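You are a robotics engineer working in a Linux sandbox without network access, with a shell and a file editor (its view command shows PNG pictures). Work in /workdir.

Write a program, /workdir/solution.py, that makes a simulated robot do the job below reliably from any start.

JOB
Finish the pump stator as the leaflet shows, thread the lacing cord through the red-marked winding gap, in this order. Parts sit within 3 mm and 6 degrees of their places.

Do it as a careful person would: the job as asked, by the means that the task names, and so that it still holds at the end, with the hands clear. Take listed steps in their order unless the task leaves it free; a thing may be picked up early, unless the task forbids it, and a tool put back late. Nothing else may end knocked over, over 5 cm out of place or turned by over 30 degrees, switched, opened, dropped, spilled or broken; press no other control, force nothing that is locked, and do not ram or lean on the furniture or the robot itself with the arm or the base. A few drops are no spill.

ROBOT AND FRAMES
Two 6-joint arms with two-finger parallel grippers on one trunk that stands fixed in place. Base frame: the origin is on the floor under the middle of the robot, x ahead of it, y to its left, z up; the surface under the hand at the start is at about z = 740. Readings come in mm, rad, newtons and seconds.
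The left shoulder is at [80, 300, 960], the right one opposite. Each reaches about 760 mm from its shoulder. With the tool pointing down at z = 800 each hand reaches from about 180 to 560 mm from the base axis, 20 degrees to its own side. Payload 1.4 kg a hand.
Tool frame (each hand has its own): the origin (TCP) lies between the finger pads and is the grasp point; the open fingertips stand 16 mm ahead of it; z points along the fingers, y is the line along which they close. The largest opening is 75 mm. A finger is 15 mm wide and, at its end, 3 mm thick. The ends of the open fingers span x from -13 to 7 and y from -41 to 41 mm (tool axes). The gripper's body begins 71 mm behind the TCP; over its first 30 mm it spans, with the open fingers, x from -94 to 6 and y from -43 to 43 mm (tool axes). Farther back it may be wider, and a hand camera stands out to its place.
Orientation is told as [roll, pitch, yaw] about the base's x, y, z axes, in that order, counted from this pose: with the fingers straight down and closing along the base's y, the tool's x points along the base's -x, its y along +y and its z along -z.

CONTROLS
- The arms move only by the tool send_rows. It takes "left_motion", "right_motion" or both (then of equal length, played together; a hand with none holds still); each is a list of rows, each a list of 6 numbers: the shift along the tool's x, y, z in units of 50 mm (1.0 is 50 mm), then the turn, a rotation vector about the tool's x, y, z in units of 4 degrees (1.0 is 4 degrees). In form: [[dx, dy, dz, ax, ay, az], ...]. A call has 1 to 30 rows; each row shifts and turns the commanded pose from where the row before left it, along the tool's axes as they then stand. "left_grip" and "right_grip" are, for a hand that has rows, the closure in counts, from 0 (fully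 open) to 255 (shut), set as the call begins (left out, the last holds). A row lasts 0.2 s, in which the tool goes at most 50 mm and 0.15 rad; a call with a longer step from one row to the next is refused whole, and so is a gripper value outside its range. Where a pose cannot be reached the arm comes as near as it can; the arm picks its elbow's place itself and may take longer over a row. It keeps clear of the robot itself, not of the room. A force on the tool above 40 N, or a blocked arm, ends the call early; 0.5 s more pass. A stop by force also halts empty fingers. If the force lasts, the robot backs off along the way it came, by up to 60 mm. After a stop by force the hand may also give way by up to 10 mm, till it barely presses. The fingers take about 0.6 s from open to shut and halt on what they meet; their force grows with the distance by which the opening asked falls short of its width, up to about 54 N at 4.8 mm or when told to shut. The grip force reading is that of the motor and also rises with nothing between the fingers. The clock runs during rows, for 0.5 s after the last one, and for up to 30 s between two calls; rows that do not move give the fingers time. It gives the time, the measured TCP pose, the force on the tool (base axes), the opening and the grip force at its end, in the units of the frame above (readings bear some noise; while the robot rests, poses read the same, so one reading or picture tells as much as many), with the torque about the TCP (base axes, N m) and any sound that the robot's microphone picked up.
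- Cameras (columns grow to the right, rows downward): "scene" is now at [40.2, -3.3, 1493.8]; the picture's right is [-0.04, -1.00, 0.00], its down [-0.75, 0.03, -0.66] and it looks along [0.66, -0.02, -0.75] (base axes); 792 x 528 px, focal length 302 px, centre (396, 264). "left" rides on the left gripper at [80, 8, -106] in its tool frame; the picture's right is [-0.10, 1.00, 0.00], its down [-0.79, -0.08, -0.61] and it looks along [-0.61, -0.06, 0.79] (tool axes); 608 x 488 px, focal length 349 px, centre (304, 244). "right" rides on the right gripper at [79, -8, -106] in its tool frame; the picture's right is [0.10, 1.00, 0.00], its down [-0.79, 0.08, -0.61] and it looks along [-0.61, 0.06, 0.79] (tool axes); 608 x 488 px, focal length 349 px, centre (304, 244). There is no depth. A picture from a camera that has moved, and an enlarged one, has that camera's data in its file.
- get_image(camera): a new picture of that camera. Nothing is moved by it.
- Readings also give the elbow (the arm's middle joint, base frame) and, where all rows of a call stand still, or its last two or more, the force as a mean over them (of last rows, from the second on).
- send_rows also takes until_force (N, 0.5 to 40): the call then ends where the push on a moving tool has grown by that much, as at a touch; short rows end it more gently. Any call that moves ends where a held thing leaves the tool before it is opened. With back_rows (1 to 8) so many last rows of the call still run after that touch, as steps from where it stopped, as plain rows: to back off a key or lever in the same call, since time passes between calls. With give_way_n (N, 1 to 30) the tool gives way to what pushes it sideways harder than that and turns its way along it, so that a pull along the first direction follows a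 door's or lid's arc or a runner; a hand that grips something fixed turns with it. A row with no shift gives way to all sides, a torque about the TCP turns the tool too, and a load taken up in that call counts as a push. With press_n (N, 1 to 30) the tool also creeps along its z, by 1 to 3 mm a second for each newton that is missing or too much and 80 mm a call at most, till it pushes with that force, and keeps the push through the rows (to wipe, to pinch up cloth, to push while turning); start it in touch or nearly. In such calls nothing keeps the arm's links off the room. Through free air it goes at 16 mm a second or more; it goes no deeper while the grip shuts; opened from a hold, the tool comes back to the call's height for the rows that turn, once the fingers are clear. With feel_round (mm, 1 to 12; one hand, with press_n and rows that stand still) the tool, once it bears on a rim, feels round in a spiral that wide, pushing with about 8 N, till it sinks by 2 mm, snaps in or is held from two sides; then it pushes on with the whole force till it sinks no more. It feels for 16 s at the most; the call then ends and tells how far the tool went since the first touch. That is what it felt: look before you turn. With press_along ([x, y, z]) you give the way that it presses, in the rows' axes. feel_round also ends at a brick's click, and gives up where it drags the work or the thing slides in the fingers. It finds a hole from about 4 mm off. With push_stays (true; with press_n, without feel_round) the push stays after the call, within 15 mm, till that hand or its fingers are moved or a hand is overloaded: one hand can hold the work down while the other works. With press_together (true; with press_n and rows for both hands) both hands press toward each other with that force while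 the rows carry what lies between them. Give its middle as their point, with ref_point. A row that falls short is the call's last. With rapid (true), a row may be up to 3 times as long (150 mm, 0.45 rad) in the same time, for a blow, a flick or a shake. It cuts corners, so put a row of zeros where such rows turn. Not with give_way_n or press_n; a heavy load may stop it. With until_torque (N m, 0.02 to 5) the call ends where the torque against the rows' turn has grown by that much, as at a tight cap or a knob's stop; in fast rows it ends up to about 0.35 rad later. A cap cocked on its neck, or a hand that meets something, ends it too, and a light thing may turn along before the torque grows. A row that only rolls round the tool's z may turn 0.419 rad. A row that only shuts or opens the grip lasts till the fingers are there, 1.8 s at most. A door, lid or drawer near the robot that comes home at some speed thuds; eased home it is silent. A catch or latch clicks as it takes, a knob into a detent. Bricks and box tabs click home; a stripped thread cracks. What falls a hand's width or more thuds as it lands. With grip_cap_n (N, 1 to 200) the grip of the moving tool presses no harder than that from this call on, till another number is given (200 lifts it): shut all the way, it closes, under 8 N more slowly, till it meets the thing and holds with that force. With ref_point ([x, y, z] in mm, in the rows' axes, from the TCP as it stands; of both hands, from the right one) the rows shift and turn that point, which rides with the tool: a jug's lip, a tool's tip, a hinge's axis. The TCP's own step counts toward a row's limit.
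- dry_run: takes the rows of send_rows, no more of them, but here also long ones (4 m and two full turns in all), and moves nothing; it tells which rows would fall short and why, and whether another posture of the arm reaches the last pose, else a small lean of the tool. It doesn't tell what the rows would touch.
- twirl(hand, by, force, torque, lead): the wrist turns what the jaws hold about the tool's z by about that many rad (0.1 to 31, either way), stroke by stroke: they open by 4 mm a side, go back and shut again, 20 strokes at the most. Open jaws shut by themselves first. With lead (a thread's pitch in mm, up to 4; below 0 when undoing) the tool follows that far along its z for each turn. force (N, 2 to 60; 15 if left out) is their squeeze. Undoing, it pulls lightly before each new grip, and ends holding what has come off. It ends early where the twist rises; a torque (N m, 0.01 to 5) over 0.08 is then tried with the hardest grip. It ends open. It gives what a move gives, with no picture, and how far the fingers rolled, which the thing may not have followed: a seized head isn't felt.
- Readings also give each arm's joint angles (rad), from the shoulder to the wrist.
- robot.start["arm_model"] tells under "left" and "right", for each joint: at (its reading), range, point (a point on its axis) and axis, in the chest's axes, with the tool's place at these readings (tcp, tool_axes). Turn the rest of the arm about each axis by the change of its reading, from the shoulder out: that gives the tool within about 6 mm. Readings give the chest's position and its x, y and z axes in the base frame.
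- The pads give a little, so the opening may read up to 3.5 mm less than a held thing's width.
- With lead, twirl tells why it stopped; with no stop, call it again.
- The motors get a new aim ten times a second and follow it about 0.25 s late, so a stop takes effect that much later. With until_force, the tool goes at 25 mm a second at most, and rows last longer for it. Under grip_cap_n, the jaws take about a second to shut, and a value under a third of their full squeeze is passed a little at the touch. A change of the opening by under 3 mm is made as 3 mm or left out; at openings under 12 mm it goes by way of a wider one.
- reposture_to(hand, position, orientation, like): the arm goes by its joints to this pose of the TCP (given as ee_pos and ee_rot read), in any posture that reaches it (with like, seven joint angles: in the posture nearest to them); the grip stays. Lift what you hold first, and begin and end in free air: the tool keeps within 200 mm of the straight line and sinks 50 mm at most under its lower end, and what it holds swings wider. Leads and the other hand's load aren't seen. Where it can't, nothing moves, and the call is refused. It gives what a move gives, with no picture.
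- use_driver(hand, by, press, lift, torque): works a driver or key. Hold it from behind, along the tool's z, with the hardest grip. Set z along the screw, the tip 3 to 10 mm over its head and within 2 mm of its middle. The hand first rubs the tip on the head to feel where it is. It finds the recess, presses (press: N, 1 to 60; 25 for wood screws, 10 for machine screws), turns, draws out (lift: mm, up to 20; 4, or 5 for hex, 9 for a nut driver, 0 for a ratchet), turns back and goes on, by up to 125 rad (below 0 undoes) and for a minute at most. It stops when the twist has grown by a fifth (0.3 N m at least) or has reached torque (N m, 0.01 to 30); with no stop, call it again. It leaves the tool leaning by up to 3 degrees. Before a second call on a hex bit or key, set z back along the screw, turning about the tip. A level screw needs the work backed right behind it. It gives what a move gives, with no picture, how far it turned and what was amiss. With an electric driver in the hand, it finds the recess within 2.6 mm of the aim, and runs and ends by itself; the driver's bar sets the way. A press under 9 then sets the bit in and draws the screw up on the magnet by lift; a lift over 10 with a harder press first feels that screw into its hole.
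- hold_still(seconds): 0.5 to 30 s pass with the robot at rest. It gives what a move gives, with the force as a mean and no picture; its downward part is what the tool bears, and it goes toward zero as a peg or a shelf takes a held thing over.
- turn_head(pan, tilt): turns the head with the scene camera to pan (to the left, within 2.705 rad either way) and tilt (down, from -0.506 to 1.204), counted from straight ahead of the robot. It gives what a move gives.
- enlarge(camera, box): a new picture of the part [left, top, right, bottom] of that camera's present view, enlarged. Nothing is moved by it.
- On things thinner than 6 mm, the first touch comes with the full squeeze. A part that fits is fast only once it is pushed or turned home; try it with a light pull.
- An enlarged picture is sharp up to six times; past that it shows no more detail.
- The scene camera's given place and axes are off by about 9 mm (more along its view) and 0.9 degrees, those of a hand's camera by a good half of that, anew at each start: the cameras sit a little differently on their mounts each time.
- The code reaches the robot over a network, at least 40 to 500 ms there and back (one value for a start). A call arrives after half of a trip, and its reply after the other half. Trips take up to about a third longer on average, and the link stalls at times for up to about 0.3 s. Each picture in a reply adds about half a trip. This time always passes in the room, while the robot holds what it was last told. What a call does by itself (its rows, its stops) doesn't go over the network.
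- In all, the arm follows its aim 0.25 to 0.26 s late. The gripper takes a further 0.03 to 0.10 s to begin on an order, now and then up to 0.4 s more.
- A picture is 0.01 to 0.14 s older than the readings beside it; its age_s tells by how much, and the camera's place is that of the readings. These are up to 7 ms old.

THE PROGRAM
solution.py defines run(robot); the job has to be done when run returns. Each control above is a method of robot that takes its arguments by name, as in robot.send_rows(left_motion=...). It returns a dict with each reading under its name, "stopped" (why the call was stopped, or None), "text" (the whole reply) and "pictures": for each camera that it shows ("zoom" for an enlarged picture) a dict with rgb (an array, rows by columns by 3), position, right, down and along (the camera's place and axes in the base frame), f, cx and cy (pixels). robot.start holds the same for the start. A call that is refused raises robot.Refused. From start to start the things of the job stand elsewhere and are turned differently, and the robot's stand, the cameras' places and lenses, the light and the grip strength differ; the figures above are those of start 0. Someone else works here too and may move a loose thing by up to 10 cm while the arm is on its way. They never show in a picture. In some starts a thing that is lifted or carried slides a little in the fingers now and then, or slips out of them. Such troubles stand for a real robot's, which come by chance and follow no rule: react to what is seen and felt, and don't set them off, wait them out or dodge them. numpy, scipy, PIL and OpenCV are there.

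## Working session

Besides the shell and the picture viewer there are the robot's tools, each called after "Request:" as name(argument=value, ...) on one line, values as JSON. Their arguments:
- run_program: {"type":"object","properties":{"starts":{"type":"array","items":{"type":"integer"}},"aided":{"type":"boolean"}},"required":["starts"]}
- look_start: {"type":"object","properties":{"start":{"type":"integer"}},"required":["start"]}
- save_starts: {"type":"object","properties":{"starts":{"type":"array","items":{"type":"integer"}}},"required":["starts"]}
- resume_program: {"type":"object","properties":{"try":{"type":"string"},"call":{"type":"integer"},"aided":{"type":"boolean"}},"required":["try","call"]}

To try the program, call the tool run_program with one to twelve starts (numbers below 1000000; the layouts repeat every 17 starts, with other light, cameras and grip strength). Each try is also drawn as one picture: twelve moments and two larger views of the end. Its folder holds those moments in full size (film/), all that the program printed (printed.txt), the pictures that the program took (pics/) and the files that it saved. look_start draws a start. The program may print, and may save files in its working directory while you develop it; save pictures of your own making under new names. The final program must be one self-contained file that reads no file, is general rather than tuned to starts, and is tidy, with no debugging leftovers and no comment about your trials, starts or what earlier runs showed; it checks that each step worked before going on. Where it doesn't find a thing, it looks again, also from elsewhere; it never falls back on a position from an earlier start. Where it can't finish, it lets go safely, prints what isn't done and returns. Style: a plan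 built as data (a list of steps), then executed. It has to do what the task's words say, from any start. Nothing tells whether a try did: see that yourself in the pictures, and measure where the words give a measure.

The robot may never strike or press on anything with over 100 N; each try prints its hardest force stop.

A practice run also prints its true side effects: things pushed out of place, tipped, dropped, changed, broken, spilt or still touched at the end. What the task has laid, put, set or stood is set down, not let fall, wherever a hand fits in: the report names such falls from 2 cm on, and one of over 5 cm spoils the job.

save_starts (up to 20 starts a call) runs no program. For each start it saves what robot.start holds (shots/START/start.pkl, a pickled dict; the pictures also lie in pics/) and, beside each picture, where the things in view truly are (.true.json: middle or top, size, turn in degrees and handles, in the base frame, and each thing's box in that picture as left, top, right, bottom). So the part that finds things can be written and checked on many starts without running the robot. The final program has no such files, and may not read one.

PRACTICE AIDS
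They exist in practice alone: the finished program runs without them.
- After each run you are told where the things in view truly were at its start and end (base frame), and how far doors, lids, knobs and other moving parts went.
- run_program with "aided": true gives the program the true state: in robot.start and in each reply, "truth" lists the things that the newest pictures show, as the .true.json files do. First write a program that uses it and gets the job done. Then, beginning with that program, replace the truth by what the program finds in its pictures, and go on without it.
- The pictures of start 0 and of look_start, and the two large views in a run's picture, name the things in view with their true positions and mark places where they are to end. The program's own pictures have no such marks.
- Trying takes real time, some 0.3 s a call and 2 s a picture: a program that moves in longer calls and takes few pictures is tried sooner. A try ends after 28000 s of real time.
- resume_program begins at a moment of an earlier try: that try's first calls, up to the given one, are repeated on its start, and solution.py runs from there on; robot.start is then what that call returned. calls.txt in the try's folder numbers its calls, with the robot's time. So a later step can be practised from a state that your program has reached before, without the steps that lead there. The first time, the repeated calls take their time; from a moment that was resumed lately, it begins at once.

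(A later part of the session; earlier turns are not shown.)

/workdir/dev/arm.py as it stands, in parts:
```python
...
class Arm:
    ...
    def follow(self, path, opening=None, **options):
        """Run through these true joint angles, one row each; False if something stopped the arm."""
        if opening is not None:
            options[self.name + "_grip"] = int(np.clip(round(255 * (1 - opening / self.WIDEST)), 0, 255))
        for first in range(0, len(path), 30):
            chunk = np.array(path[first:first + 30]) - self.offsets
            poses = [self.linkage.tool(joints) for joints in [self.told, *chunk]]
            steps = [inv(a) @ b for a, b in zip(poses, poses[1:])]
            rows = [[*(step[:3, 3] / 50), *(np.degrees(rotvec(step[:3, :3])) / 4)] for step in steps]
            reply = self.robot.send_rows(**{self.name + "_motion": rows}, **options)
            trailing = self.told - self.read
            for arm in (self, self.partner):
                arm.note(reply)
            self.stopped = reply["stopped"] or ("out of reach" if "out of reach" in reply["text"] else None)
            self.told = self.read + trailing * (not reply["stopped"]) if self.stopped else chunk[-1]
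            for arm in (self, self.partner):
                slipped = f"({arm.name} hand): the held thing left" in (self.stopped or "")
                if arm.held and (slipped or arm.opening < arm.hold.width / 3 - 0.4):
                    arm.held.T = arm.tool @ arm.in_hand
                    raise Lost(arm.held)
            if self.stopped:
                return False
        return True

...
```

```bash
cd /workdir; grep -v "settle\|  lead" runs/044_start173/log.txt | sed -n '/===== 2/,$p' | cut -c1-190; cat dev/eyes.py
```

```text
    9 c6 t7 ===== 2 measuring the left arm cpu 5 MB 145 
    9 c6 t7 CHECKPOINT 6 step 2 
   10 c6 t7 route [0, 1] 3.59 14 25 
   17 c8 t15 stator left 0.70 507 [-21.26  -5.26   2.43  -2.08  -0.18   0.38] [ov4]
   17 c8 t15 route [0, 1] 2.08 14 25 
   24 c10 t25 stator left 0.82 586 [-0.71 -3.03  1.41  0.23 -0.02 -0.22] [ov5]
   25 c10 t25 route [0, 1] 2.15 14 25 
   33 c13 t36 stator left 0.71 481 [ 2.38 -3.13  1.9  -0.18 -0.45 -0.2 ] [ov6]
   34 c13 t36 route [0, 43, 1] 3.48 14 25 
   41 c16 t48 stator left 0.74 483 [-0.82 -0.25 -0.24  0.16  0.17 -0.08] [ov7]
   41 c16 t48 ===== 3 measuring the right arm cpu 14 MB 145 
   41 c16 t48 CHECKPOINT 16 step 3 
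   42 c16 t48 route [0, 1] 3.51 14 25 
   45 c17 t55 route [0, 1] 3.11 14 25 
   50 c19 t60 stator right 0.56 338 [ -5.84 -11.83  -8.04  -0.53   2.85  -1.57] [ov8]
   50 c19 t60 route [0, 1] 2.50 14 25 
   57 c21 t68 stator right 0.72 521 [ 3.   -1.87 -1.01  0.22  0.75  0.69] [ov9]
   57 c21 t68 route [0, 1] 2.28 14 25 
   63 c23 t75 stator right 0.77 525 [ 2.26  0.8   6.66 -0.53 -0.6   0.47] [ov10]
   64 c23 t75 route [0, 1] 2.11 14 25 
   71 c26 t88 stator right 0.66 436 [ 1.61  0.14 -0.95 -0.08 -0.45 -0.35] [ov11]
   71 c26 t88 ===== 4 finding the parts cpu 23 MB 145 
   71 c26 t88 CHECKPOINT 26 step 4 
   71 c26 t88 route [0, 1] 0.34 14 25 
   73 c27 t91 route [0, 1] 4.35 14 25 
   76 c29 t97 blue sleeve [((0.05), ([-46., 223., -75.])), ((0.05), ([-45., 150., -75.])), ((0.05), ([-47., 259., -75.]))] 
   76 c29 t97 yellow sleeve [((0.11), ([-51., 248., -75.])), ((0.1), ([-52., 284., -75.])), ((0.09), ([-51., 212., -75.])), ((0.08), ([-51., 140., -75.])), ((0.07), ([-51., 176., -75.]))] 
   77 c29 t97 red sleeve [((0.26), ([-49., 285., -75.])), ((0.24), ([-50., 249., -75.])), ((0.23), ([-49., 321., -75.])), ((0.18), ([-49., 213., -75.])), ((0.16), ([-49., 141., -75.])), ((0.
   77 c29 t97 phase separator [] 
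   77 c29 t97 slot wedge [((0.69), ([-51., 319., -87.])), ((0.69), ([-51., 283., -87.])), ((0.66), ([-51., 211., -87.])), ((0.65), ([-51., 247., -87.])), ((0.64), ([-52., 139., -87.])), ((0.
   78 c30 t97 blue sleeve [((0.6), ([ -68., -390.,  -75.])), ((0.05), ([-46., 223., -75.])), ((0.05), ([-45., 150., -75.])), ((0.05), ([-47., 259., -75.]))] 
   78 c30 t97 yellow sleeve [((0.11), ([-51., 248., -75.])), ((0.1), ([-52., 284., -75.])), ((0.09), ([-51., 212., -75.])), ((0.08), ([-51., 140., -75.])), ((0.07), ([-51., 176., -75.])), ((
   78 c30 t97 red sleeve [((0.26), ([-49., 285., -75.])), ((0.24), ([-50., 249., -75.])), ((0.23), ([-49., 321., -75.])), ((0.18), ([-49., 213., -75.])), ((0.16), ([-49., 141., -75.])), ((0.
   78 c30 t97 phase separator [((0.58), ([ -68., -245.,  -83.])), ((0.55), ([ -67., -341.,  -83.])), ((0.54), ([ -67., -293.,  -83.])), ((0.38), ([ -67., -341.,  -83.])), ((0.2), ([ -75., -1
   78 c30 t97 slot wedge [((0.69), ([-51., 319., -87.])), ((0.69), ([-51., 283., -87.])), ((0.66), ([-51., 211., -87.])), ((0.65), ([-51., 247., -87.])), ((0.64), ([-52., 139., -87.])), ((0.
   79 c31 t97 blue sleeve [((0.72), ([ -68., -390.,  -75.])), ((0.6), ([ -68., -390.,  -75.])), ((0.22), ([ -74., -386.,  -75.])), ((0.08), ([ -73., -433.,  -75.])), ((0.07), ([ -75., -468.,
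   79 c31 t97 yellow sleeve [((0.58), ([ -68., -464.,  -75.])), ((0.16), ([ -78., -455.,  -75.])), ((0.11), ([-51., 248., -75.])), ((0.1), ([-52., 284., -75.])), ((0.09), ([-51., 212., -75.]
   80 c31 t97 red sleeve [((0.75), ([ -68., -427.,  -75.])), ((0.26), ([-49., 285., -75.])), ((0.24), ([-50., 249., -75.])), ((0.23), ([-49., 321., -75.])), ((0.18), ([-49., 213., -75.])), (
   80 c31 t97 phase separator [((0.58), ([ -68., -245.,  -83.])), ((0.56), ([ -68., -340.,  -83.])), ((0.55), ([ -69., -293.,  -83.])), ((0.55), ([ -67., -341.,  -83.])), ((0.54), ([ -67., -
   80 c31 t97 slot wedge [((0.69), ([-51., 319., -87.])), ((0.69), ([-51., 283., -87.])), ((0.66), ([-51., 211., -87.])), ((0.65), ([-51., 247., -87.])), ((0.64), ([-52., 139., -87.])), ((0.
   80 c31 t97 ===== 5 slot wedge at 56.25 degrees cpu 26 MB 145 
   80 c31 t97 CHECKPOINT 31 step 5 
   80 c31 t97 chain 12.80 [('right', 6)] 33.00 
   80 c31 t97 vantage right 1.00 1 [-138.71   88.1   109.86] 
   81 c31 t97 route [0, 7, 1] 5.45 14 25 
   87 c34 t110 look right slot wedge 0.88 77 [ 1.28  4.53 -0.39  1.25 -1.11  0.05] [2.24 1.4  1.35] [ov12]
   87 c34 t110 route [0, 1] 0.78 14 25 
   91 c37 t116 look right slot wedge 1.00 83 [ 2.75 -3.98  0.44 -0.29 -0.86 -0.71] [1.44 0.17 0.12] [ov13]
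   96 c42 t126 closed 7.80 [ 0.22  0.3   0.53 -0.08 -0.08  0.13] [1.4  1.76 0.04] 
  100 c44 t129 held slot wedge 0.99 106 [ 1.1  -0.11  0.7   0.07 -0.81 -0.12] [ov14]
  100 c44 t129 chain 6.46 [('right', 64)] 33.00 
  101 c44 t129 route [0, 29, 48, 1] 3.06 6.59 25 
  109 c45 t137 CHECKPOINT 45 approach 
  111 c46 t137 stator right 0.83 213 [-4.75  2.57  0.36  0.03  0.26  0.35] [ov15]
  111 c46 t137 held slot wedge 0.96 103 [ 1.5  -0.07  0.72  0.13 -1.04 -0.15] [ov16]
  121 c52 t146 stator right 0.77 310 [ 2.26 -0.08 -0.03  0.11  0.06 -0.14] [ov17]
  121 c52 t146 held slot wedge 0.78 83 [ 1.21  0.04  0.77  0.23 -0.84 -0.17] [ov18]
  131 c58 t155 stator right 0.75 232 [ 0.71 -0.78 -0.37  0.06  0.03 -0.05] [ov19]
  131 c58 t155 held slot wedge 0.80 86 [ 1.19  0.08  0.77  0.26 -0.82 -0.15] [ov20]
  131 c58 t155 AT 1.45 [-0.74  0.99  0.  ] 
  135 c60 t157 stator right 0.78 237 [ 0.66 -0.92  0.39  0.03 -0.02 -0.04] [ov21]
  135 c60 t157 held slot wedge 0.77 82 [ 1.07  0.08  0.76  0.27 -0.74 -0.16] [ov22]
  135 c60 t157 AT 0.68 [-1.16  0.63  0.  ] 
  139 c62 t160 stator right 0.75 267 [-0.26 -0.22 -0.07  0.05 -0.04 -0.02] [ov23]
  139 c62 t160 held slot wedge 0.79 84 [ 1.14  0.08  0.76  0.27 -0.78 -0.17] [ov24]
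  139 c62 t160 AT 4.34 [-0.57  1.01  0.  ] 
  143 c64 t163 stator right 0.76 280 [-0.01 -0.15  0.03  0.01  0.   -0.02] [ov25]
  143 c64 t163 held slot wedge 0.79 84 [ 1.07  0.1   0.79  0.27 -0.76 -0.17] [ov26]
  143 c64 t163 AT 4.79 [-0.74  0.57  0.  ] 
  143 c64 t163 CHECKPOINT 64 mouth 
  154 c71 t173 stator right 0.73 132 [ 1.04 -0.57 -0.56 -0.01  0.07 -0.05] [ov27]
  154 c71 t173 held slot wedge 0.74 58 [ 0.25  0.05 -0.02  0.08 -0.13 -0.04] [ov28]
  154 c71 t173 ENTRY True -6.54 [0.41 0.79 0.  ] 
  161 c75 t180 CHECKPOINT 75 release 
  162 c76 t180 stator right 0.88 76 [-0.16  0.15 -0.   -0.01 -0.01  0.01] [ov29]
  163 c76 t180 held slot wedge 1.00 10 [-0.01  0.01 -0.02  0.01  0.01  0.  ] [ov30]
  163 c76 t180 RELEASE True ((33.220349468697705), ([0.03, 0.37, 0.  ])) 
  166 c78 t185 CHECKPOINT 78 placed 
  167 c79 t185 stator right 0.73 305 [-0.58  0.32  0.34  0.02 -0.04 -0.  ] [ov31]
  167 c79 t185 SEATED [(1.0)] 
  167 c79 t185 examine right [ov32]
  167 c79 t185 TRUTH swe a57.0 r44.1 z-22 t0 y-34 
  168 c80 t185 end [ov33]
  168 c80 t185 TRUTH swe a57.0 r44.1 z-22 t0 y-34 | lacing bodkin [ -56. -147.  -89.] t90 y-94 
from bench import *

# ---------------------------------------------------------------- looking


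class Eyes(Bench):
    AREA = np.array([(-85, -60, BENCH), (275, 500, 50)])

    def photo(self, arm, point, span):
        """A picture that covers span mm round the point, from an arm's camera or (None) the head's."""
        T, (f, size) = (arm.camera, arm.lens) if arm else (self.head, self.head_lens)
        local = apply(inv(T), point)
        half = size / 2 / np.clip(size[1] * local[2] / (span * f), 1, 6)
        middle = np.clip(size / 2 + f * local[:2] / max(local[2], 1), half, size - half)
        box = [float(value) for value in (*(middle - half), *(middle + half))]
        view = View(self.robot.enlarge(camera=arm.name if arm else "scene", box=box)["pictures"]["zoom"], T)
        view.arm = arm
        return view

    def screen(self, view, target):
        """Tell the view what may stand in front of the target."""
        view.screens = [self.solid_for(view.arm, view.T, target)]
        return view

    def solid_for(self, watcher, camera, target, other=None):
        """What may hide the target from an arm's camera, with the other arm as it stands or in the posture given."""
        def solid(points):
            inside = np.zeros(len(points), bool)
            if target is not self.stator:
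                near = (np.abs(points) < 96).all(1)
                inside[near] = self.stator.solid(points[near]) | (self.stator.lead_distance(points[near]) < 0.7)
            boxes = [(part.T, part.middle, part.half + 1.5) for part in self.parts if part is not target and not part.lost]
            for T, middle, half in boxes + [(HERE, *box) for box in self.boxes]:
                if np.linalg.norm(apply(T, middle) - points[0]) < 200:
                    inside |= (np.abs(apply(inv(T), points) - middle) < half).all(1)
            for arm in self.arms:
                if arm is watcher:
                    local = apply(arm.mount @ inv(camera), points)
                    near = (np.abs(local - (-40, 0, -35)) < (55, 65, 56)).all(1)
                    inside[near] |= arm.gripper.distance(local[near], arm.opening) < 0.8
                else:
                    inside |= arm.distance(points, arm.joints if other is None else other, arm.opening) < 2.5
            return inside
        return solid

    def sight_stator(self, view, tries=1):
        """Set a hand camera's picture right by the stator in it, and learn from that. Gives the fit's covariance."""
        arm = view.arm
        doubt = np.diag(spread(1.5, 0.3) ** 2)
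        if not arm.trimmed:
            doubt = 3 * doubt + 2 * self.calibration.doubt(arm, np.zeros(3))
        fit = locate(self.stator, [self.screen(view, self.stator)], HERE, doubt, tries)
        if fit.share < 0.42:
            other = locate(self.stator, [view], HERE, doubt + np.diag(spread(5, 0.6) ** 2), 12)
            log("  stator wide", fit.share, fit.count, "->", other.share, other.count, twist_to(HERE, other.T))
            fit = other if other.share > 0.52 and other.count > 80 else fit
        log("stator", arm.name, fit.share, fit.count, twist_to(HERE, fit.T), view=view, items=[(self.stator, fit.T)])
        if fit.count < 20 or fit.share < np.interp(fit.count, (20, 60, 120), (0.8, 0.5, 0.4)):
            return None
        seen = inv(view.T) @ fit.T
        if not arm.trimmed and fit.count > 60:
            self.calibration.learn(arm, seen, fit.covariance)
        arm.trim(inv(arm.camera @ seen))
        view.T = arm.camera
        return fit.covariance

    def vantages(self, arm, point, elevations, distances, count=8000):
        """Camera poses and their joint angles, drawn at random, that show the point clear of the arm's own fingers."""
        def draw(*spans):
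            return self.chance.uniform(*np.transpose(spans), (count, len(spans)))

        looks = Rotation.from_euler("ZYZ", draw((-180, 180), np.add(elevations, 90), (-180, 180)), degrees=True)
        cameras = np.tile(HERE, (count, 1, 1))
        cameras[:, :3, :3] = (looks * Rotation.from_euler("XY", draw((-22, -17), (-22, 22)), degrees=True)).as_matrix()
        cameras[:, :3, 3] = point - looks.apply(Z) * draw(distances)
        cameras = cameras[arm.spare(cameras @ inv(arm.mount)) > 12]
        return cameras, arm.joints_for(cameras @ inv(arm.mount))

    def shown(self, arm, camera, points, target, other=None):
        """The share of the points that this arm's camera would see from there."""
        local = apply(inv(camera), points)
        framed = (np.abs(local[:, :2]) < local[:, 2:] * arm.lens[1] / arm.lens[0] / 2.2).all(1)
        return (framed & ~hidden(points, camera[:3, 3], self.solid_for(arm, camera, target, other))).mean()

    @staticmethod
    def nearness(arm):
        return lambda sights, postures: np.abs(postures - arm.joints).max(1)

    def vantage(self, arm, points, target, cost, elevations, distances, others=(), stay=False):
        """A cheap posture that shows the points and keeps clear of the other arm in these postures, from farther off if need be."""
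        cameras, postures = self.vantages(arm, points.mean(0), elevations, distances)
        if stay and np.linalg.norm(points.mean(0) - arm.camera[:3, 3]) < distances[1] + 30:
            cameras, postures = np.r_[[arm.camera], cameras], np.r_[[arm.told + arm.offsets], postures]
        options = []
        for k in np.argsort(cost(unit(points.mean(0) - cameras[:, :3, 3]), postures))[:1500]:
            if all(self.elbow_room(arm, postures[k], other) > 35 for other in others) and self.clearance(arm, postures[k], 25) > 18:
                options.append((self.shown(arm, cameras[k], points, target, *others[:1]) - len(options) / 200, k))
                if options[-1][0] > 0.85 or len(options) > 40:
                    break
        if not options and distances[1] < 350:
            return self.vantage(arm, points, target, cost, elevations, (distances[1], distances[1] + 150), others, stay)
        if not options:
            log("no vantage", arm.name)
            raise Unreachable(f"the {arm.name} camera has no place to look from")
        log("vantage", arm.name, max(options)[0], len(options), cameras[max(options)[1]][:3, 3] - points.mean(0))
        return postures[max(options)[1]]

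    def find_mount(self, arm):
        """Find where the camera sits on its hand from the open fingers in its picture."""
        R = arm.mount[:3, :3]
        doubt = np.diag(spread(1, 0.5) ** 2)
        doubt[:3, :3] = R @ np.diag([5.0, 5.0, 9.0]) ** 2 @ R.T
        view = self.photo(arm, apply(arm.tool, (0, 0, -5)), 125)
        view.T = arm.mount
        fit = locate(Fingers(arm.opening), [view], HERE, doubt, 24, 5)
        log("mount", arm.name, fit.share, twist_to(HERE, fit.T), view=view, items=[(Fingers(arm.opening), fit.T)])
        if fit.share > 0.75:
            self.calibration.set_mount(arm, inv(fit.T) @ arm.mount, fit.covariance)
        return fit.share > 0.75

    def find_stator(self):
        """Find the copper ring in the head's picture, then the whole stator in an enlarged one."""
        picture = self.robot.get_image(camera="scene")["pictures"]["scene"]
        view = View(picture)
        self.head, self.head_lens = view.told, (view.f, view.size)
        grid = np.stack(np.meshgrid(np.arange(300, 800, 4.0), np.arange(-450, 450, 4.0), 740 - BENCH + 25), -1)[:, :, 0]
        radius = 4 * np.hypot(*np.meshgrid(np.arange(-25, 26), np.arange(-25, 26)))
        ring, beside = np.abs(radius - 60) < 9, (radius < 35) | (np.abs(radius - 89) < 9)
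        copper = sample(view.shades, view.project(grid)[0]) @ np.float32(COPPER)
        score = cv2.filter2D(copper, -1, ring / ring.sum() - beside / beside.sum())
        peaks = np.argwhere(score == cv2.dilate(score, np.ones((25, 25), np.uint8)))
        for peak in sorted(map(tuple, peaks), key=lambda peak: -score[peak])[:2]:
            view = self.photo(None, grid[peak], 240)
            for yaw in (0, 0, 7, -7, 15, -15):
                guess = shift(grid[peak] - Z * 25) @ turn(Z, yaw)
                fit = locate(self.stator, [view], guess, np.r_[9, 9, 9, np.radians([1, 1, 2])], 20)
                log("scene", fit.share, fit.count, fit.T[:3, 3], view=view, items=[(self.stator, fit.T)])
                if fit.share > 0.55:
                    self.head = inv(fit.T) @ view.told
                    middle = view.at_height(view.project(fit.T[:3, 3])[0], 740 - BENCH)
                    self.calibration.move_base(inv(shift(middle) @ turn(Z, np.degrees(rotvec(fit.T[:3, :3])[2]) / 2)))
                    return True
        return False

    def calibrate(self, arm, sightings=4):
        """Look at the stator from several unlike postures to learn the arm's errors."""
        options = [joints for joints in self.vantages(arm, Z * 15, (38, 65), (210, 300))[1]
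                   if arm.linkage.tool(joints)[2, 3] > 135][:60]
        visited, good = [], 0
        for _ in range(sightings + 4):
            usable = [joints for joints in options if self.clearance(arm, joints) > 25]
            if visited:
                joints = max(usable, key=lambda joints: min(np.linalg.norm(joints - old) for old in visited))
            else:
                joints = min(usable, key=lambda joints: np.abs(joints[4:]).sum())
            visited.append(joints)
            self.travel(arm, joints, 0)
            good += self.sight_stator(self.photo(arm, Z * 15, 190 if good else 260), 30 if good < 3 else 10) is not None
            if good == sightings:
                return
        raise Trouble(f"the {arm.name} camera could not find the stator")

    def search(self, kind, view, poses, floor, keep):
        """Rated fits of this kind of part, posed like one of these but anywhere on the bench; nothing shows under floor."""
        shape, slopes, guesses = kind(HERE), slopes_of(view, kind.CUE), []
        view.screens = [lambda points: points[:, 2] < floor]
        for T, column in itertools.product(poses, np.linspace(0.1, 0.9, 5)):
            centre = apply(T, shape.middle)
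            middle = view.at_height(view.size * (column, 0.5), centre[2])
            here = shift(middle - centre) @ T
            edges = moved(here, shape.edges(apply(inv(here), view.T[:3, 3])))
            edges = edges[(edges[:, 2] > floor - 0.5) & (edges[:, 9:] == kind.CUE).all(1)]
            guesses += [(score, middle + way, shift(way) @ here) for score, way in scan(view, slopes, edges, middle, 4)
                        if score > 0.2 and (np.abs(middle + way - self.AREA[0]) < self.AREA[1]).all()]
        centres = np.reshape([centre for _, centre, _ in guesses], (-1, 3))
        behind = hidden(centres, view.T[:3, 3], lambda points: (np.hypot(points[:, 0], points[:, 1]) < 80) & (points[:, 2] < 35))
        rated = []
        for score, centre, T in sorted(itertools.compress(guesses, ~behind), key=lambda guess: -guess[0]):
            if len(rated) < keep and sum(np.linalg.norm(apply(fit.T, shape.middle) - centre) < 15 for _, fit in rated) < 4:
                fit = refine(shape, [view], T, np.r_[6, 6, 1.2, np.radians([1.5, 1.5, 5])], (5, 4, 3, 2))
                rated.append((score * fit.share, fit))
        return sorted(rated, key=lambda sighting: -sighting[0])

    def overviews(self, *rounds):
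        """Pictures of places on the bench; each round of places is shown by the head's camera and then by the hands'."""
        for places in rounds:
            points = [np.r_[place, BENCH + 15] for place in places]
            for arm in self.arms:
                if not arm.held:
                    self.park(arm)
            yield from (self.photo(None, point, 240) for point in points)
            for point in points:
                arm = self.nearest(point)
                with contextlib.suppress(Unreachable):
                    self.travel(arm, self.vantage(arm, point[None], None, self.nearness(arm), (55, 85), (280, 360)))
                    yield self.photo(arm, point, 240)

    def survey(self, wanted):
        """Find the parts that stand in their racks; wanted tells how many there are of each kind."""
        sightings, self.parts = {kind: [] for kind in wanted}, []
        places = [(x, y) for x in (-60, -230, 60) for y in (235, -230, -430, 430, 0)]
        for number, view in enumerate(self.overviews(places)):
            found, strictness = [], 1 if number < len(places) else 0.7
            for kind, count in wanted.items():
                sightings[kind] += self.search(kind, view, [shift(0, 0, BENCH + kind.FOOT)], BENCH + kind.RACK, 24)
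                log(kind.NAME, [(round(m, 2), fit.T[:3, 3].round()) for m, fit in sorted(sightings[kind], key=lambda s: -s[0])][:8])
                count += len(found)
                for merit, fit in sorted(sightings[kind], key=lambda sighting: -sighting[0]):
                    place = fit.T[:2, 3]
                    free = all(np.hypot(*(place - part.T[:2, 3])) > 20 for part in found)
                    if free and len(found) < count and merit > kind.SURE * strictness:
                        found.append(kind(fit.T, racked=True))
            if len(found) == sum(wanted.values()):
                break
        else:
            raise Trouble("not all parts are to be seen")
        self.parts = found
        self.racks = {family: [(np.r_[part.T[:2, 3], BENCH + part.RACK / 2], np.array([25, 28, part.RACK / 2]))
                               for part in found if isinstance(part, family)] for family in (Wedge, Separator, Sleeve)}
        first = max((middle * (1, 1, 0) for middle, _ in self.racks[Separator]), key=lambda place: place[1])
        self.racks[Separator] += [(first + middle + Z * BENCH, np.array(half)) for middle, half in Separator.RACK_END]

    def sightings(self, part):
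        """Poses in which a part may be lying, each with the camera that saw it, searching outward from where it was."""
        place = part.centre[:2]
        grid = sorted(itertools.product((-240, -90, 60), range(-400, 401, 200)), key=lambda each: np.linalg.norm(each - place))
        poses = [shift(Z * (BENCH + 6)) @ turn(Z, yaw) @ part.lying(roll) for yaw in range(0, 180, 6) for roll in part.ROLLS]
        tried = [other.centre for other in self.standing([part])]
        for view in self.overviews([place], grid[:6], grid[6:]):
            fits = self.search(type(part), view, poses, BENCH, 16)
            log("lying", part.NAME, [(round(m, 2), round(f.merit, 2), apply(f.T, part.middle).round(), f.T[:3, 2].round(2)) for m, f in fits[:4]],
                view=view, items=[(part, fit.T) for _, fit in fits[:1]])
            for rating, fit in fits:
                centre = apply(fit.T, part.middle)
                tethered = np.linalg.norm(centre - Stator.KNOT) < part.CORD + part.LENGTH
                if rating > 0.2 and tethered and all(np.linalg.norm(centre - other) > 22 for other in tried):
                    tried.append(centre)
                    yield fit.T, view.T
```

```bash
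cd /workdir; cat dev/vision.py; sed -n '/^class Stator/,/^class [A-RT-Z]/p' dev/shapes.py
```

```text
from geom import *

# ---------------------------------------------------------------- fitting outlines to pictures

# A cue weighs a pixel's four shades so that the inside of an edge scores high.
DARK, DIM = (-0.6, -0.25, -0.15, 0), (-1.6, -0.2, -0.2, 0)
RED, BLUE, YELLOW = (1.3, -1.3, 0, 0), (-0.8, 0, 0.8, 0), (0, 1.0, -1.0, 0)
COPPER, WHITE, STRAW, EITHER = (0.8, 0, -0.8, 0), (-0.6, 0, 0.8, 0), (0, 0, 0, 1.0), (0, 0, 0, 0)


def shades(rgb):
    """The logarithms of red, green and blue, and the likeness to pale yellow paper, which the sun may bleach to white."""
    levels = np.log(rgb + 12)
    warm, yellow = levels[..., 0] - levels[..., 1], levels[..., 1] - levels[..., 2]
    straw = np.maximum(yellow - np.abs(warm - 0.05) - 1.5 * np.maximum(warm - 0.3, 0) - 0.05, 0)
    glare = np.clip((rgb[..., :2].min(-1) - 215) / 30, 0, 1)
    return np.concatenate([levels, (1.5 * straw + 0.25 * glare)[..., None]], -1)


class View:
    """A picture with its camera's pose (x right, y down, z along)."""

    def __init__(self, picture, T=None):
        self.rgb = np.asarray(picture["rgb"])
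        self.plain = self.rgb.astype(np.float32)
        self.shades = shades(self.plain)
        self.f, self.centre = picture["f"], np.array([picture["cx"], picture["cy"]]) - 0.5
        axes = np.column_stack([picture[k] for k in ("right", "down", "along")])
        self.told = pose(Rotation.from_matrix(axes).as_matrix(), picture["position"])
        self.T = self.told if T is None else T
        self.size = np.array(self.rgb.shape[1::-1])
        self.screens, self.blurred = [], {}

    def project(self, points):
        local = apply(inv(self.T), points)
        depth = np.maximum(local[..., 2], 1.0)
        return self.centre + self.f * local[..., :2] / depth[..., None], depth

    def ray(self, pixel):
        xy = (np.asarray(pixel, float) - self.centre) / self.f
        return unit(np.concatenate([xy, np.ones_like(xy[..., :1])], -1) @ self.T[:3, :3].T)

    def at_height(self, pixel, z):
        ray, eye = self.ray(pixel), self.T[:3, 3]
        return eye + ray * ((z - eye[2]) / ray[..., 2])[..., None]

    def frames(self, points, border=4):
        pixels, depth = self.project(points)
        return ((pixels > border) & (pixels < self.size - 1 - border)).all(-1) & (depth > 20)

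    def shows(self, points):
        shown = self.frames(points)
        for screen in self.screens:
            shown[shown] = ~hidden(points[shown], self.T[:3, 3], screen)
        return shown


def hidden(points, eye, solid):
    """Which of the points have something solid on the way to the eye."""
    span = np.linalg.norm(eye - points, axis=1)
    steps = np.r_[np.arange(2, 20, 1.5), np.arange(20, 150, 3.0), np.arange(150, 420, 9.0)]
    steps = steps[steps < span.max(initial=0) - 20]
    if not len(steps):
        return np.zeros(len(points), bool)
    spots = points[:, None] + unit(eye - points)[:, None] * steps[:, None]
    return (solid(spots.reshape(-1, 3)).reshape(spots.shape[:2]) & (steps < span[:, None] - 20)).any(1)


def sample(image, pixels):
    flat = pixels.reshape(-1, pixels.shape[-2], 2).astype(np.float32)
    values = cv2.remap(image, flat, None, cv2.INTER_LINEAR, borderMode=cv2.BORDER_REPLICATE)
    return values.reshape(pixels.shape[:-1] + image.shape[2:])


def edge(a, b, outward, cue, step=1.5):
    """Rows of point, direction, outward direction and cue along a straight edge."""
    a, b = np.asarray(a, float), np.asarray(b, float)
    count = max(1, int(np.linalg.norm(b - a) / step))
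    points = a + (b - a) * ((np.arange(count) + 0.5) / count)[:, None]
    return np.hstack([points, np.tile(np.r_[unit(b - a), outward, cue], (count, 1))])


def arc(radius, z, outward, cue, step, span=(0, 360), centre=(0, 0)):
    """The same along a level arc; outward is given as (radial, upward)."""
    count = max(1, int(np.radians(span[1] - span[0]) * radius / step))
    angles = np.radians(span[0] + (span[1] - span[0]) * (np.arange(count) + 0.5) / count)
    radial = np.c_[np.cos(angles), np.sin(angles), np.zeros(count)]
    return np.hstack([radial * radius + np.r_[centre, z], np.cross(Z, radial),
                      radial * outward[0] + Z * outward[1], np.tile(cue, (count, 1))])


def moved(T, edges):
    R = T[:3, :3]
    return np.hstack([apply(T, edges[:, :3]), edges[:, 3:6] @ R.T, edges[:, 6:9] @ R.T, edges[:, 9:]])


def flanks(eye, centre, radius, low, high, cue, step=1.5):
    """The two contour lines of an upright cylinder."""
    toward = np.r_[eye[:2] - centre[:2], 0]
    lean = radius / np.linalg.norm(toward)
    rows = []
    for side in (-1, 1):
        normal = unit(toward) * lean + side * np.cross(Z, unit(toward)) * np.sqrt(max(1 - lean ** 2, 0))
        foot = np.r_[centre[:2], 0] + normal * radius
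        rows.append(edge(foot + Z * low, foot + Z * high, normal, cue, step))
    return np.vstack(rows)


def contour(corners, eye, cue, steps=(1.2, 0.6)):
    """The contour of the convex body with these corners; steps are for long and for short edges."""
    middle = corners.mean(0)
    sight = unit(middle - eye)
    across = unit(np.cross(sight, (0.31, 0.52, 0.8)))
    rays = corners - eye
    flat = np.c_[rays @ across, rays @ np.cross(sight, across)] / (rays @ sight)[:, None]
    ring = corners[cv2.convexHull((flat * 1000).astype(np.float32), returnPoints=False)[:, 0]]
    rows = []
    for a, b in zip(ring, np.roll(ring, -1, 0)):
        outward = unit(np.cross(a - eye, b - eye))
        rows.append(edge(a, b, outward * np.sign(outward @ (a - middle)), cue, steps[int(np.linalg.norm(b - a) < 12)]))
    return np.vstack(rows)


def outline(pieces, eye, cue):
    """The outline of several convex bodies together."""
    contours = [contour(corners, eye, cue) for corners in pieces]
    rows = np.vstack(contours)
    beside = rows[:, :3] + 0.15 * rows[:, 6:9] - eye
    return rows[~np.any([(beside @ each[:, 6:9].T < 0).all(1) for each in contours], 0)]


def image_edges(view, edges):
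    """Pixels of edge points and their outward unit normals in the picture."""
    pixels, depth = view.project(edges[:, :3])
    along = unit(view.project(edges[:, :3] + 0.1 * edges[:, 3:6])[0] - pixels)
    normals = np.c_[along[:, 1], -along[:, 0]]
    outward = view.project(edges[:, :3] + 0.1 * edges[:, 6:9])[0] - pixels
    return pixels, normals * np.where((normals * outward).sum(1) < 0, -1, 1)[:, None], depth


def contrast(difference, cues):
    """How well a step in colour (inside less outside) suits each edge's cue."""
    signed = np.einsum("n...c,nc->n...", difference, cues)
    unsigned = np.abs(difference[..., :3]).mean(-1)
    free = ~cues.any(1).reshape((-1,) + (1,) * (signed.ndim - 1))
    return np.maximum(np.where(free, unsigned, signed), 0)


def saturated(strength):
    return strength / (strength + 0.25)


def falls(profile):
    """The drop from inside to outside at each place along profiles across edges."""
    return (2 * (profile[:, 2:-4] + profile[:, 1:-5] - profile[:, 4:-2] - profile[:, 5:-1])
            + profile[:, :-6] - profile[:, 6:]) / 5


def seek_edges(view, edges, reach):
    """For each edge point, the offset (pixels) to the likeliest step within reach, and its strength."""
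    pixels, normals, _ = image_edges(view, edges)
    pitch = max(0.5, reach / 12)
    half = int(np.ceil(reach / pitch)) + 18
    offsets = np.arange(-half, half + 1) * pitch
    along = np.c_[normals[:, 1], -normals[:, 0]]
    lines = pixels[:, None] + normals[:, None] * offsets[:, None]
    profile = sum(sample(view.plain, lines + along[:, None] * k) for k in (-2, -1, 0, 1, 2)) / 5
    steps = contrast(falls(shades(profile)), edges[:, 9:])
    # The soft border of a shadow goes on falling to both sides; a true edge does not.
    steps = saturated(np.maximum(steps[:, 10:-10] - np.minimum(steps[:, :-20], steps[:, 20:]), 0))
    profile, offsets = profile[:, 10:-10], offsets[13:-13]
    here = steps[:, 4:-4]
    merit = here * (here >= steps[:, 3:-5]) * (here > steps[:, 5:-3]) * np.exp(-0.5 * (offsets[4:-4] / (0.6 * reach)) ** 2)
    rows, best = np.arange(len(edges)), merit.argmax(1) + 4
    strength = np.where(merit.max(1) > 0, steps[rows, best], 0)
    # Logarithms draw an edge toward its darker side, so its exact place is read from plain values.
    drops = falls(profile)
    drops = np.einsum("nkc,nc->nk", drops, unit(drops[rows, best]))
    for _ in range(3):
        best = best - 1 + np.argmax([drops[rows, best + k] for k in (-1, 0, 1)], 0)
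    a, b, c = (drops[rows, best + k] for k in (-1, 0, 1))
    fine = 0.5 * (a - c) / np.minimum(a - 2 * b + c, -1e-6)
    return offsets[best] + np.clip(fine, -0.5, 0.5) * pitch, strength


def seen_edges(shape, T, view):
    """The edges of a shape at pose T that the view shows, in the shape's frame."""
    eye = apply(inv(T), view.T[:3, 3])
    edges = shape.edges(eye)
    endwise = np.abs((unit(eye - edges[:, :3]) * edges[:, 3:6]).sum(1))
    edges = edges[endwise < (0.95 if 2 * (endwise < 0.95).sum() > len(edges) else 0.998)]
    return edges[view.shows(apply(T, edges[:, :3]))]


# A fitted pose, the share of its edges that were found, their number, the pose's covariance,
# and a finer measure than the share by which to compare fits.
Fit = collections.namedtuple("Fit", "T share count covariance merit", defaults=(0.0, 0, None, 0.0))


def refine(shape, views, T, doubt, reaches=(10, 6, 4, 2.5, 2), prior=None):
    """Pull the shape's edges onto the pictures' edges; doubt tells how far it may stray from prior."""
    prior = T if prior is None else prior
    stiffness = np.diag(1 / doubt ** 2) if doubt.ndim == 1 else np.linalg.inv(doubt)
    result = Fit(T)
    for reach in reaches:
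        matches = []
        for view in views:
            local = seen_edges(shape, T, view)
            if len(local) >= 4:
                edges = moved(T, local)
                pixels, normals, _ = image_edges(view, edges)
                offsets, strength = seek_edges(view, edges, reach)
                matches.append((view, local[:, :3], normals, (pixels * normals).sum(1) + offsets, strength))
        if not matches:
            return result
        strength = np.concatenate([match[4] for match in matches])
        for scale in (reach, reach / 2, reach / 3, max(reach / 5, 0.5)):
            rows, misses = [], []
            for view, local, normals, found, _ in matches:
                points = apply(T, local)
                pixels, depth = view.project(points)
                lean = -(normals * (pixels - view.centre)).sum(1) / view.f
                push = (np.c_[normals, lean] @ view.T[:3, :3].T) * (view.f / depth)[:, None]
                rows.append(np.hstack([push, np.cross(points - T[:3, 3], push)]))
                misses.append(found - (pixels * normals).sum(1))
            rows, misses = np.vstack(rows), np.concatenate(misses)
            weights = np.where(strength > 0.15, strength, 0) / (1 + (misses / scale) ** 2) ** 2
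            weights = weights / max(1.5, reach / 2) ** 2
            normal = rows.T @ (rows * weights[:, None]) + stiffness
            T = nudged(T, np.linalg.solve(normal, rows.T @ (misses * weights) + stiffness @ twist_to(T, prior)))
        good = (strength > 0.2) & (np.abs(misses) < 1.2)
        merit = (np.minimum(strength / 0.4, 1) / (1 + misses ** 2)).sum() / (len(misses) + 4)
        result = Fit(T, good.mean(), int(good.sum()), np.linalg.inv(normal), merit)
    return result


def slide(shape, view, T, reach, blur=1.5):
    """Shift the shape across the picture, by up to reach pixels, to where its edges suit best."""
    edges = seen_edges(shape, T, view)
    if len(edges) < 8:
        return 0.0, T
    edges = moved(T, edges[::len(edges) // 250 + 1])
    pixels, normals, depth = image_edges(view, edges)
    if blur not in view.blurred:
        view.blurred[blur] = cv2.GaussianBlur(view.shades, (0, 0), blur * 0.7)
    smooth = view.blurred[blur]
    steps = np.arange(-reach, reach + 1, blur * 1.3)
    shifts = np.stack(np.meshgrid(steps, steps), -1).reshape(-1, 2)
    spots, across = pixels[:, None] + shifts, normals[:, None] * blur * 1.2
    suits = saturated(contrast(sample(smooth, spots - across) - sample(smooth, spots + across), edges[:, 9:]))
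    score = suits.mean(0) * (1 - 0.15 * (shifts ** 2).sum(1) / reach ** 2)
    best = score.argmax()
    middle = pixels.mean(0)
    way = (view.ray(middle + shifts[best]) - view.ray(middle)) * depth.mean()
    return score[best], shift(way) @ T


def best_fit(shape, views, guesses, stray, prior, doubt, keep=3):
    """Slide the guesses over the first view by up to stray mm, and refine the best of them."""
    view = views[0]
    reach = float(np.clip(stray * view.f / np.linalg.norm(prior[:3, 3] - view.T[:3, 3]), 6, 150))
    blur = max(1.5, reach / 26)
    slid = sorted((slide(shape, view, guess, reach, blur) for guess in guesses), key=lambda s: -s[0])
    reaches = (5 * blur, 3.5 * blur, 2.5 * blur, 4, 2.5, 2)
    fits = [refine(shape, views, guess, doubt, reaches, prior) for _, guess in slid[:keep]]
    return max(fits, key=lambda fit: fit.merit, default=Fit(prior))


def locate(shape, views, T, doubt, tries=1, keep=3):
    """Find the shape near pose T, from so many guesses."""
    covariance = np.diag(doubt ** 2) if doubt.ndim == 1 else doubt
    sight = unit(T[:3, 3] - views[0].T[:3, 3])
    chance = np.random.default_rng(len(views) + tries)
    guesses = [T]
    for depth in np.linspace(-2, 2, tries - 1) * np.sqrt(sight @ covariance[:3, :3] @ sight):
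        guesses.append(nudged(T, np.r_[sight * depth, chance.multivariate_normal(np.zeros(6), covariance)[3:]]))
    return best_fit(shape, views, guesses, 2.5 * np.sqrt(np.diag(covariance)[:3].max()), T, doubt, keep)


def slopes_of(view, cue):
    """How steeply the cue falls in each of 16 directions, at half the picture's size and with a margin."""
    smooth = cv2.GaussianBlur(view.shades @ np.float32(cue), (0, 0), 1.5)
    dx, dy = (cv2.Sobel(smooth, cv2.CV_32F, k, 1 - k)[::2, ::2] / 2 for k in (1, 0))
    return [np.pad(saturated(np.maximum(-dx * float(np.cos(a)) - dy * float(np.sin(a)), 0)), 150) for a in np.arange(16) * np.pi / 8]


def scan(view, slopes, edges, middle, count):
    """The scores and level shifts with which these edges suit the picture best, in an upright strip of it round their middle."""
    edges = edges[::len(edges) // 90 + 1]
    pixels, normals, _ = image_edges(view, edges)
    centre = view.project(middle)[0]
    left, right = (np.clip(centre[0] + np.array([-0.12, 0.12]) * view.size[0], 0, view.size[0]) / 2).astype(int)
    score = np.zeros((view.size[1] // 2, right - left), np.float32)
    ways = np.round(np.arctan2(normals[:, 1], normals[:, 0]) * 8 / np.pi).astype(int) % 16
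    for (column, row), way in zip(np.clip((pixels - centre) / 2 + 150, 0, 300).round().astype(int), ways):
        score += slopes[way][row:row + len(score), column + left:column + right]
    rows, columns = np.nonzero(score == cv2.dilate(score, np.ones((15, 15), np.uint8)))
    return [(score[rows[k], columns[k]] / len(ways), view.at_height((2 * (left + columns[k]), 2 * rows[k]), middle[2]) - middle)
            for k in np.argsort(-score[rows, columns])[:count]]
class Stator:
    """Its frame has the origin in the middle of the stack's top and x toward the open slots."""

    PITCH = 22.5
    BORE, TOOTH, OUTSIDE = 40.9, 6.23, 75.0
    RING = (50.0, 70.0, 16.0, 31.0)
    SLOT, WEDGE_TOP, WEDGE_REST = 44.4, 11.0, 9.0
    GROOVE, GROOVE_FLOOR, GROOVE_PLAY = 60.0, 18.5, 1.25
    LEAD, COLLAR_TOP, LEAD_TOP, COLLAR, WIRE = 66.0, 39.0, 93.0, 4.25, 1.4
    LEADS = {"blue": 112.5, "yellow": 90.0, "red": 67.5}
    OPEN_SLOTS = (-56.25, -33.75, -11.25, 11.25, 33.75, 56.25)
    POCKETS = (22.5, -22.5, -67.5)
    TIES = (45, 0, -45, -90, 135, 157.5, 180, -157.5)
    GAP, KNOT = -135.0, (-63.0, -33.0, 24.0)
    MARK = (4.55, 16.5, 62.0)
    POSTS = (180, 60, -60)
    TIE = (1.8, 49.0, 71.0, 32.0)

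    def __init__(self):
        self.spots = np.vstack([line(station(angle, self.LEAD, 36)[:3, 3], station(angle, self.LEAD, 92)[:3, 3], 3)
                                for angle in self.LEADS.values()])
        self.wedged = {a for a in np.arange(-168.75, 180, self.PITCH) if a not in self.OPEN_SLOTS}

    def solid(self, points):
        x, y, z = points.T
        radius, angle = np.hypot(x, y), np.degrees(np.arctan2(y, x))
        beside = np.abs(np.radians(angle % self.PITCH - self.PITCH / 2)) * radius
        inner, outer, low, high = self.RING
        stack = (z < -0.3) & (radius > self.BORE + 0.8) & (radius < self.OUTSIDE - 0.4)
        ring = ((radius - (inner + outer) / 2) / 10.8) ** 4 + ((z - (low + high) / 2) / 8.3) ** 4 < 1
        legs = (z > 0) & (z < high - 5) & (radius > 48.5) & (radius < 61) & (beside < 4.3 + np.maximum(z - 8, 0) / 2)
        wedges = (z < self.WEDGE_TOP - 0.4) & (np.abs(radius - self.SLOT) < 1.2) & (beside < 4.2)
        return stack | ring | legs | (wedges & np.isin(self.slot_of(points), list(self.wedged)))

    def distance(self, points):
        flat = np.c_[np.hypot(points[:, 0], points[:, 1]), points[:, 2]]
        found = [box_distance(flat, (58, -45), (17, 45)), box_distance(flat, (60, 23.5), (6.5, 4)) - 4.5,
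                 box_distance(flat, (54, 8), (7, 8)), box_distance(flat, (47, -91), (47, 4))]
        found += [box_distance(apply(inv(station(angle)), points), (85, 0, -58), (12, 10, 35)) for angle in self.POSTS]
        found.append(self.lead_distance(points))
        found.append(np.where(np.isin(self.slot_of(points), list(self.wedged)),
                              box_distance(flat, (self.SLOT, 0), (1.6, self.WEDGE_TOP)), np.inf))
        return np.min(found, 0)

    def lead_distance(self, points):
        feet = [station(angle, self.LEAD)[:3, 3] for angle in self.LEADS.values()]
        return np.min([rod_distance(points, foot + Z * 31, foot + Z * top, radius)
                       for foot in feet for top, radius in ((self.LEAD_TOP - 1.5, 1.5), (36, self.COLLAR))], 0)

    def slot_of(self, points):
        return (np.degrees(np.arctan2(points[:, 1], points[:, 0])) // self.PITCH + 0.5) * self.PITCH

    def features(self, eye):
        """The edges of teeth, wedges, leads, the red mark, ties and the stack that face the eye."""
        def facing(T, sign):
            return sign * apply(inv(T), eye)[0] > 0.3 * np.linalg.norm(eye[:2] - T[:2, 3])

        for angle in np.arange(0, 360, self.PITCH):
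            T, w = station(angle, self.BORE), self.TOOTH
            if facing(T, -1):
                yield moved(T, edge((0, 1 - w, 0), (0, w - 1, 0), Z, DARK, 1.2))
                for side in (-1, 1):
                    yield moved(T, edge((0, side * w, -1), (0, side * w, -25), side * Y, DIM, 2))
        for angle in self.wedged:
            T = station(angle, self.SLOT)
            yield moved(T, box_edges(apply(inv(T), eye), (1.5, 4.5), 2, self.WEDGE_TOP, RED, foot=False))
        for colour, angle in self.LEADS.items():
            centre = station(angle, self.LEAD)[:3, 3]
            cue = {"blue": BLUE, "yellow": (-1.0, 1.4, -0.3, 0), "red": (0.4, -1.4, 1.0, 0)}[colour]
            yield flanks(eye, centre, self.COLLAR, self.COLLAR_TOP - 7, self.COLLAR_TOP - 1, cue, 0.7)
            yield flanks(eye, centre, self.WIRE, self.COLLAR_TOP + 3, self.LEAD_TOP - 2, EITHER, 2)
            away = unit(np.r_[centre[:2] - eye[:2], 0]) * np.sign(eye[2] - self.LEAD_TOP)
            top, across = centre + Z * self.LEAD_TOP + away * 0.8, np.cross(Z, away) * 0.5
            yield edge(top - across, top + across, Z + away, EITHER, 0.2)
        half, drop, start = self.MARK
        for radius, sign in ((self.OUTSIDE + 0.1, 1), (self.BORE - 0.1, -1)):
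            T = station(self.GAP, radius)
            if facing(T, sign):
                for side in (-1, 1):
                    yield moved(T, edge((0, side * half, -1), (0, side * half, 1 - drop), side * Y, RED, 1))
                yield moved(T, edge((0, 1 - half, -drop), (0, half - 1, -drop), -Z, RED, 0.4))
        if eye[2] > 15:
            T = station(self.GAP)
            yield moved(T, edge((start, 1 - half, 0), (start, half - 1, 0), -X, RED, 0.6))
            for side in (-1, 1):
                yield moved(T, edge((start + 1, side * half, 0), (74, side * half, 0), side * Y, RED, 1))
            rim = arc(self.OUTSIDE, 0, (1, 0), EITHER, 3)
            yield rim[(unit(eye - rim[:, :3]) * rim[:, 6:9]).sum(1) < 0]
        for angle in self.TIES:
            T = station(angle)
            half, inner, outer, top = self.TIE
            sight = unit(apply(inv(T), eye) - (60, 0, top))
            for side in (-1, 1):
                if sight[2] > 0.3 and abs(sight[1]) < 1.2 * sight[2]:
                    yield moved(T, edge((56, side * half, top), (64, side * half, top), side * Y, WHITE, 1.2))
                for radius, sign in ((inner, -1), (outer, 1)):
                    if sign * sight[0] > 0.6:
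                        yield moved(T, edge((radius, side * half, 20), (radius, side * half, 27), side * Y, WHITE, 1.2))
        if np.hypot(*eye[:2]) > self.OUTSIDE + 5:
            yield flanks(eye, np.zeros(3), self.OUTSIDE, -25, -1, EITHER, 1.5)

    def edges(self, eye):
        rows = np.vstack(list(self.features(eye)))
        return rows[~hidden(rows[:, :3], eye, self.solid)]


def box_edges(eye, half, low, high, cue, foot=True, trim=0.8, step=1.5):
    """The contour of an upright box."""
    lows, highs = np.r_[-half[0], -half[1], low], np.r_[half[0], half[1], high]
    rows = []
    for along in range(3):
        i, j = (along + 1) % 3, (along + 2) % 3
        for si in (-1, 1):
            for sj in (-1, 1):
                corner = np.where(np.eye(3)[i] * si + np.eye(3)[j] * sj > 0, highs, lows)
                on_foot = along != 2 and corner[2] == low
                if ((eye[i] - corner[i]) * si > 0) != ((eye[j] - corner[j]) * sj > 0) and (foot or not on_foot):
                    a, b = corner.copy(), corner.copy()
                    a[along], b[along] = lows[along] + trim, highs[along] - trim
                    rows.append(edge(a, b, np.eye(3)[i] * si + np.eye(3)[j] * sj, cue, step))
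    return np.vstack(rows) if rows else np.zeros((0, 13))


def level_ring(half, z):
    return np.array([(x * half[0], y * half[1], z) for x in (-1, 1) for y in (-1, 1)])


class Part:
```

Request:
save_starts(starts=[173])

```text
shots/173: start.pkl, pics/000_scene.true.json, pics/000_right.true.json, pics/000_left.true.json
```

```bash
cd /workdir; ls runs/043_start173/pics/*.png | sed 's/.*\///; s/.png//' | awk -F_ '$1<100' | tr '\n' ' '; cat runs/043_start173/pics/062_zoom.json; echo; sed -n 1,46p runs/043_start173/calls.txt | tr '\n' ';' | sed 's/ s / /g; s/send_rows/S/g; s/enlarge/E/g'; echo; sed -n '/def travel/,/^    def [a-s]/p' dev/bench.py; grep mount runs/044_start173/log.txt
```

```text
000_left 000_right 000_scene 001_zoom 003_zoom 006_scene 007_zoom 010_zoom 013_zoom 017_zoom 021_zoom 025_zoom 029_zoom 032_zoom 036_zoom 041_zoom 042_zoom 043_zoom 047_zoom 051_zoom 059_zoom 062_zoom 070_zoom 076_zoom 078_zoom 080_zoom 083_zoom 091_zoom 096_zoom 099_zoom {"position": [549.1, -92.1, 928.5], "right": [-0.8495, 0.5265, -0.0328], "down": [-0.0359, 0.0042, 0.9993], "along": [0.5263, 0.8502, 0.0154], "f": 349.4, "cx": 304.0, "cy": 244.0, "age_s": 0.027}
1 0.2 E;2 3.5 S;3 3.8 E;4 6.8 S;5 7.2 get_image;6 7.7 E;7 15.0 S;8 15.3 E;9 24.4 S;10 24.7 E;11 33.7 S;12 35.5 S;13 35.8 E;14 45.0 S;15 47.4 S;16 47.7 E;17 54.3 S;18 59.0 S;19 59.4 E;20 67.9 S;21 68.2 E;22 74.8 S;23 75.1 E;24 84.6 S;25 87.2 S;26 87.5 E;27 90.6 S;28 96.6 S;29 96.9 E;30 98.0 E;31 99.2 E;32 108.2 S;33 109.6 S;34 110.0 E;35 113.7 S;36 115.5 S;37 115.8 E;38 118.0 S;39 119.6 S;40 121.3 S;41 122.9 S;42 125.3 S;43 128.1 S;44 128.4 E;45 134.3 S;46 134.7 E;
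    def travel(self, arm, goal, opening=None, insist=True):
        """Take the arm to these joint angles, sending the other arm aside if it is in the way."""
        other = arm.partner
        if opening is None and np.abs(arm.told + arm.offsets - goal).max() < 0.01:
            return
        movable = insist and not other.held and np.abs(other.joints - self.parked(other)).max() > 0.1
        path = None if movable and self.elbow_room(arm, goal) < 70 else self.route(arm, goal)
        if path is None and movable:
            self.travel(other, self.parked(other), insist=False)
            path = self.route(arm, goal)
        if path is None:
            raise Unreachable(f"no clear way for the {arm.name} arm")
        arm.untrim()
        if not arm.follow(path + [goal] * 4, opening):
            raise Trouble(f"the {arm.name} arm was stopped: {arm.stopped}")
    2 c1 t0 mount left 0.99 [-14.74  -4.19   2.47  -0.14  -0.08   0.46] [ov1]
    5 c3 t4 mount right 0.98 [-8.83 -6.51  0.68  0.4  -0.47 -0.14] [ov2]
```

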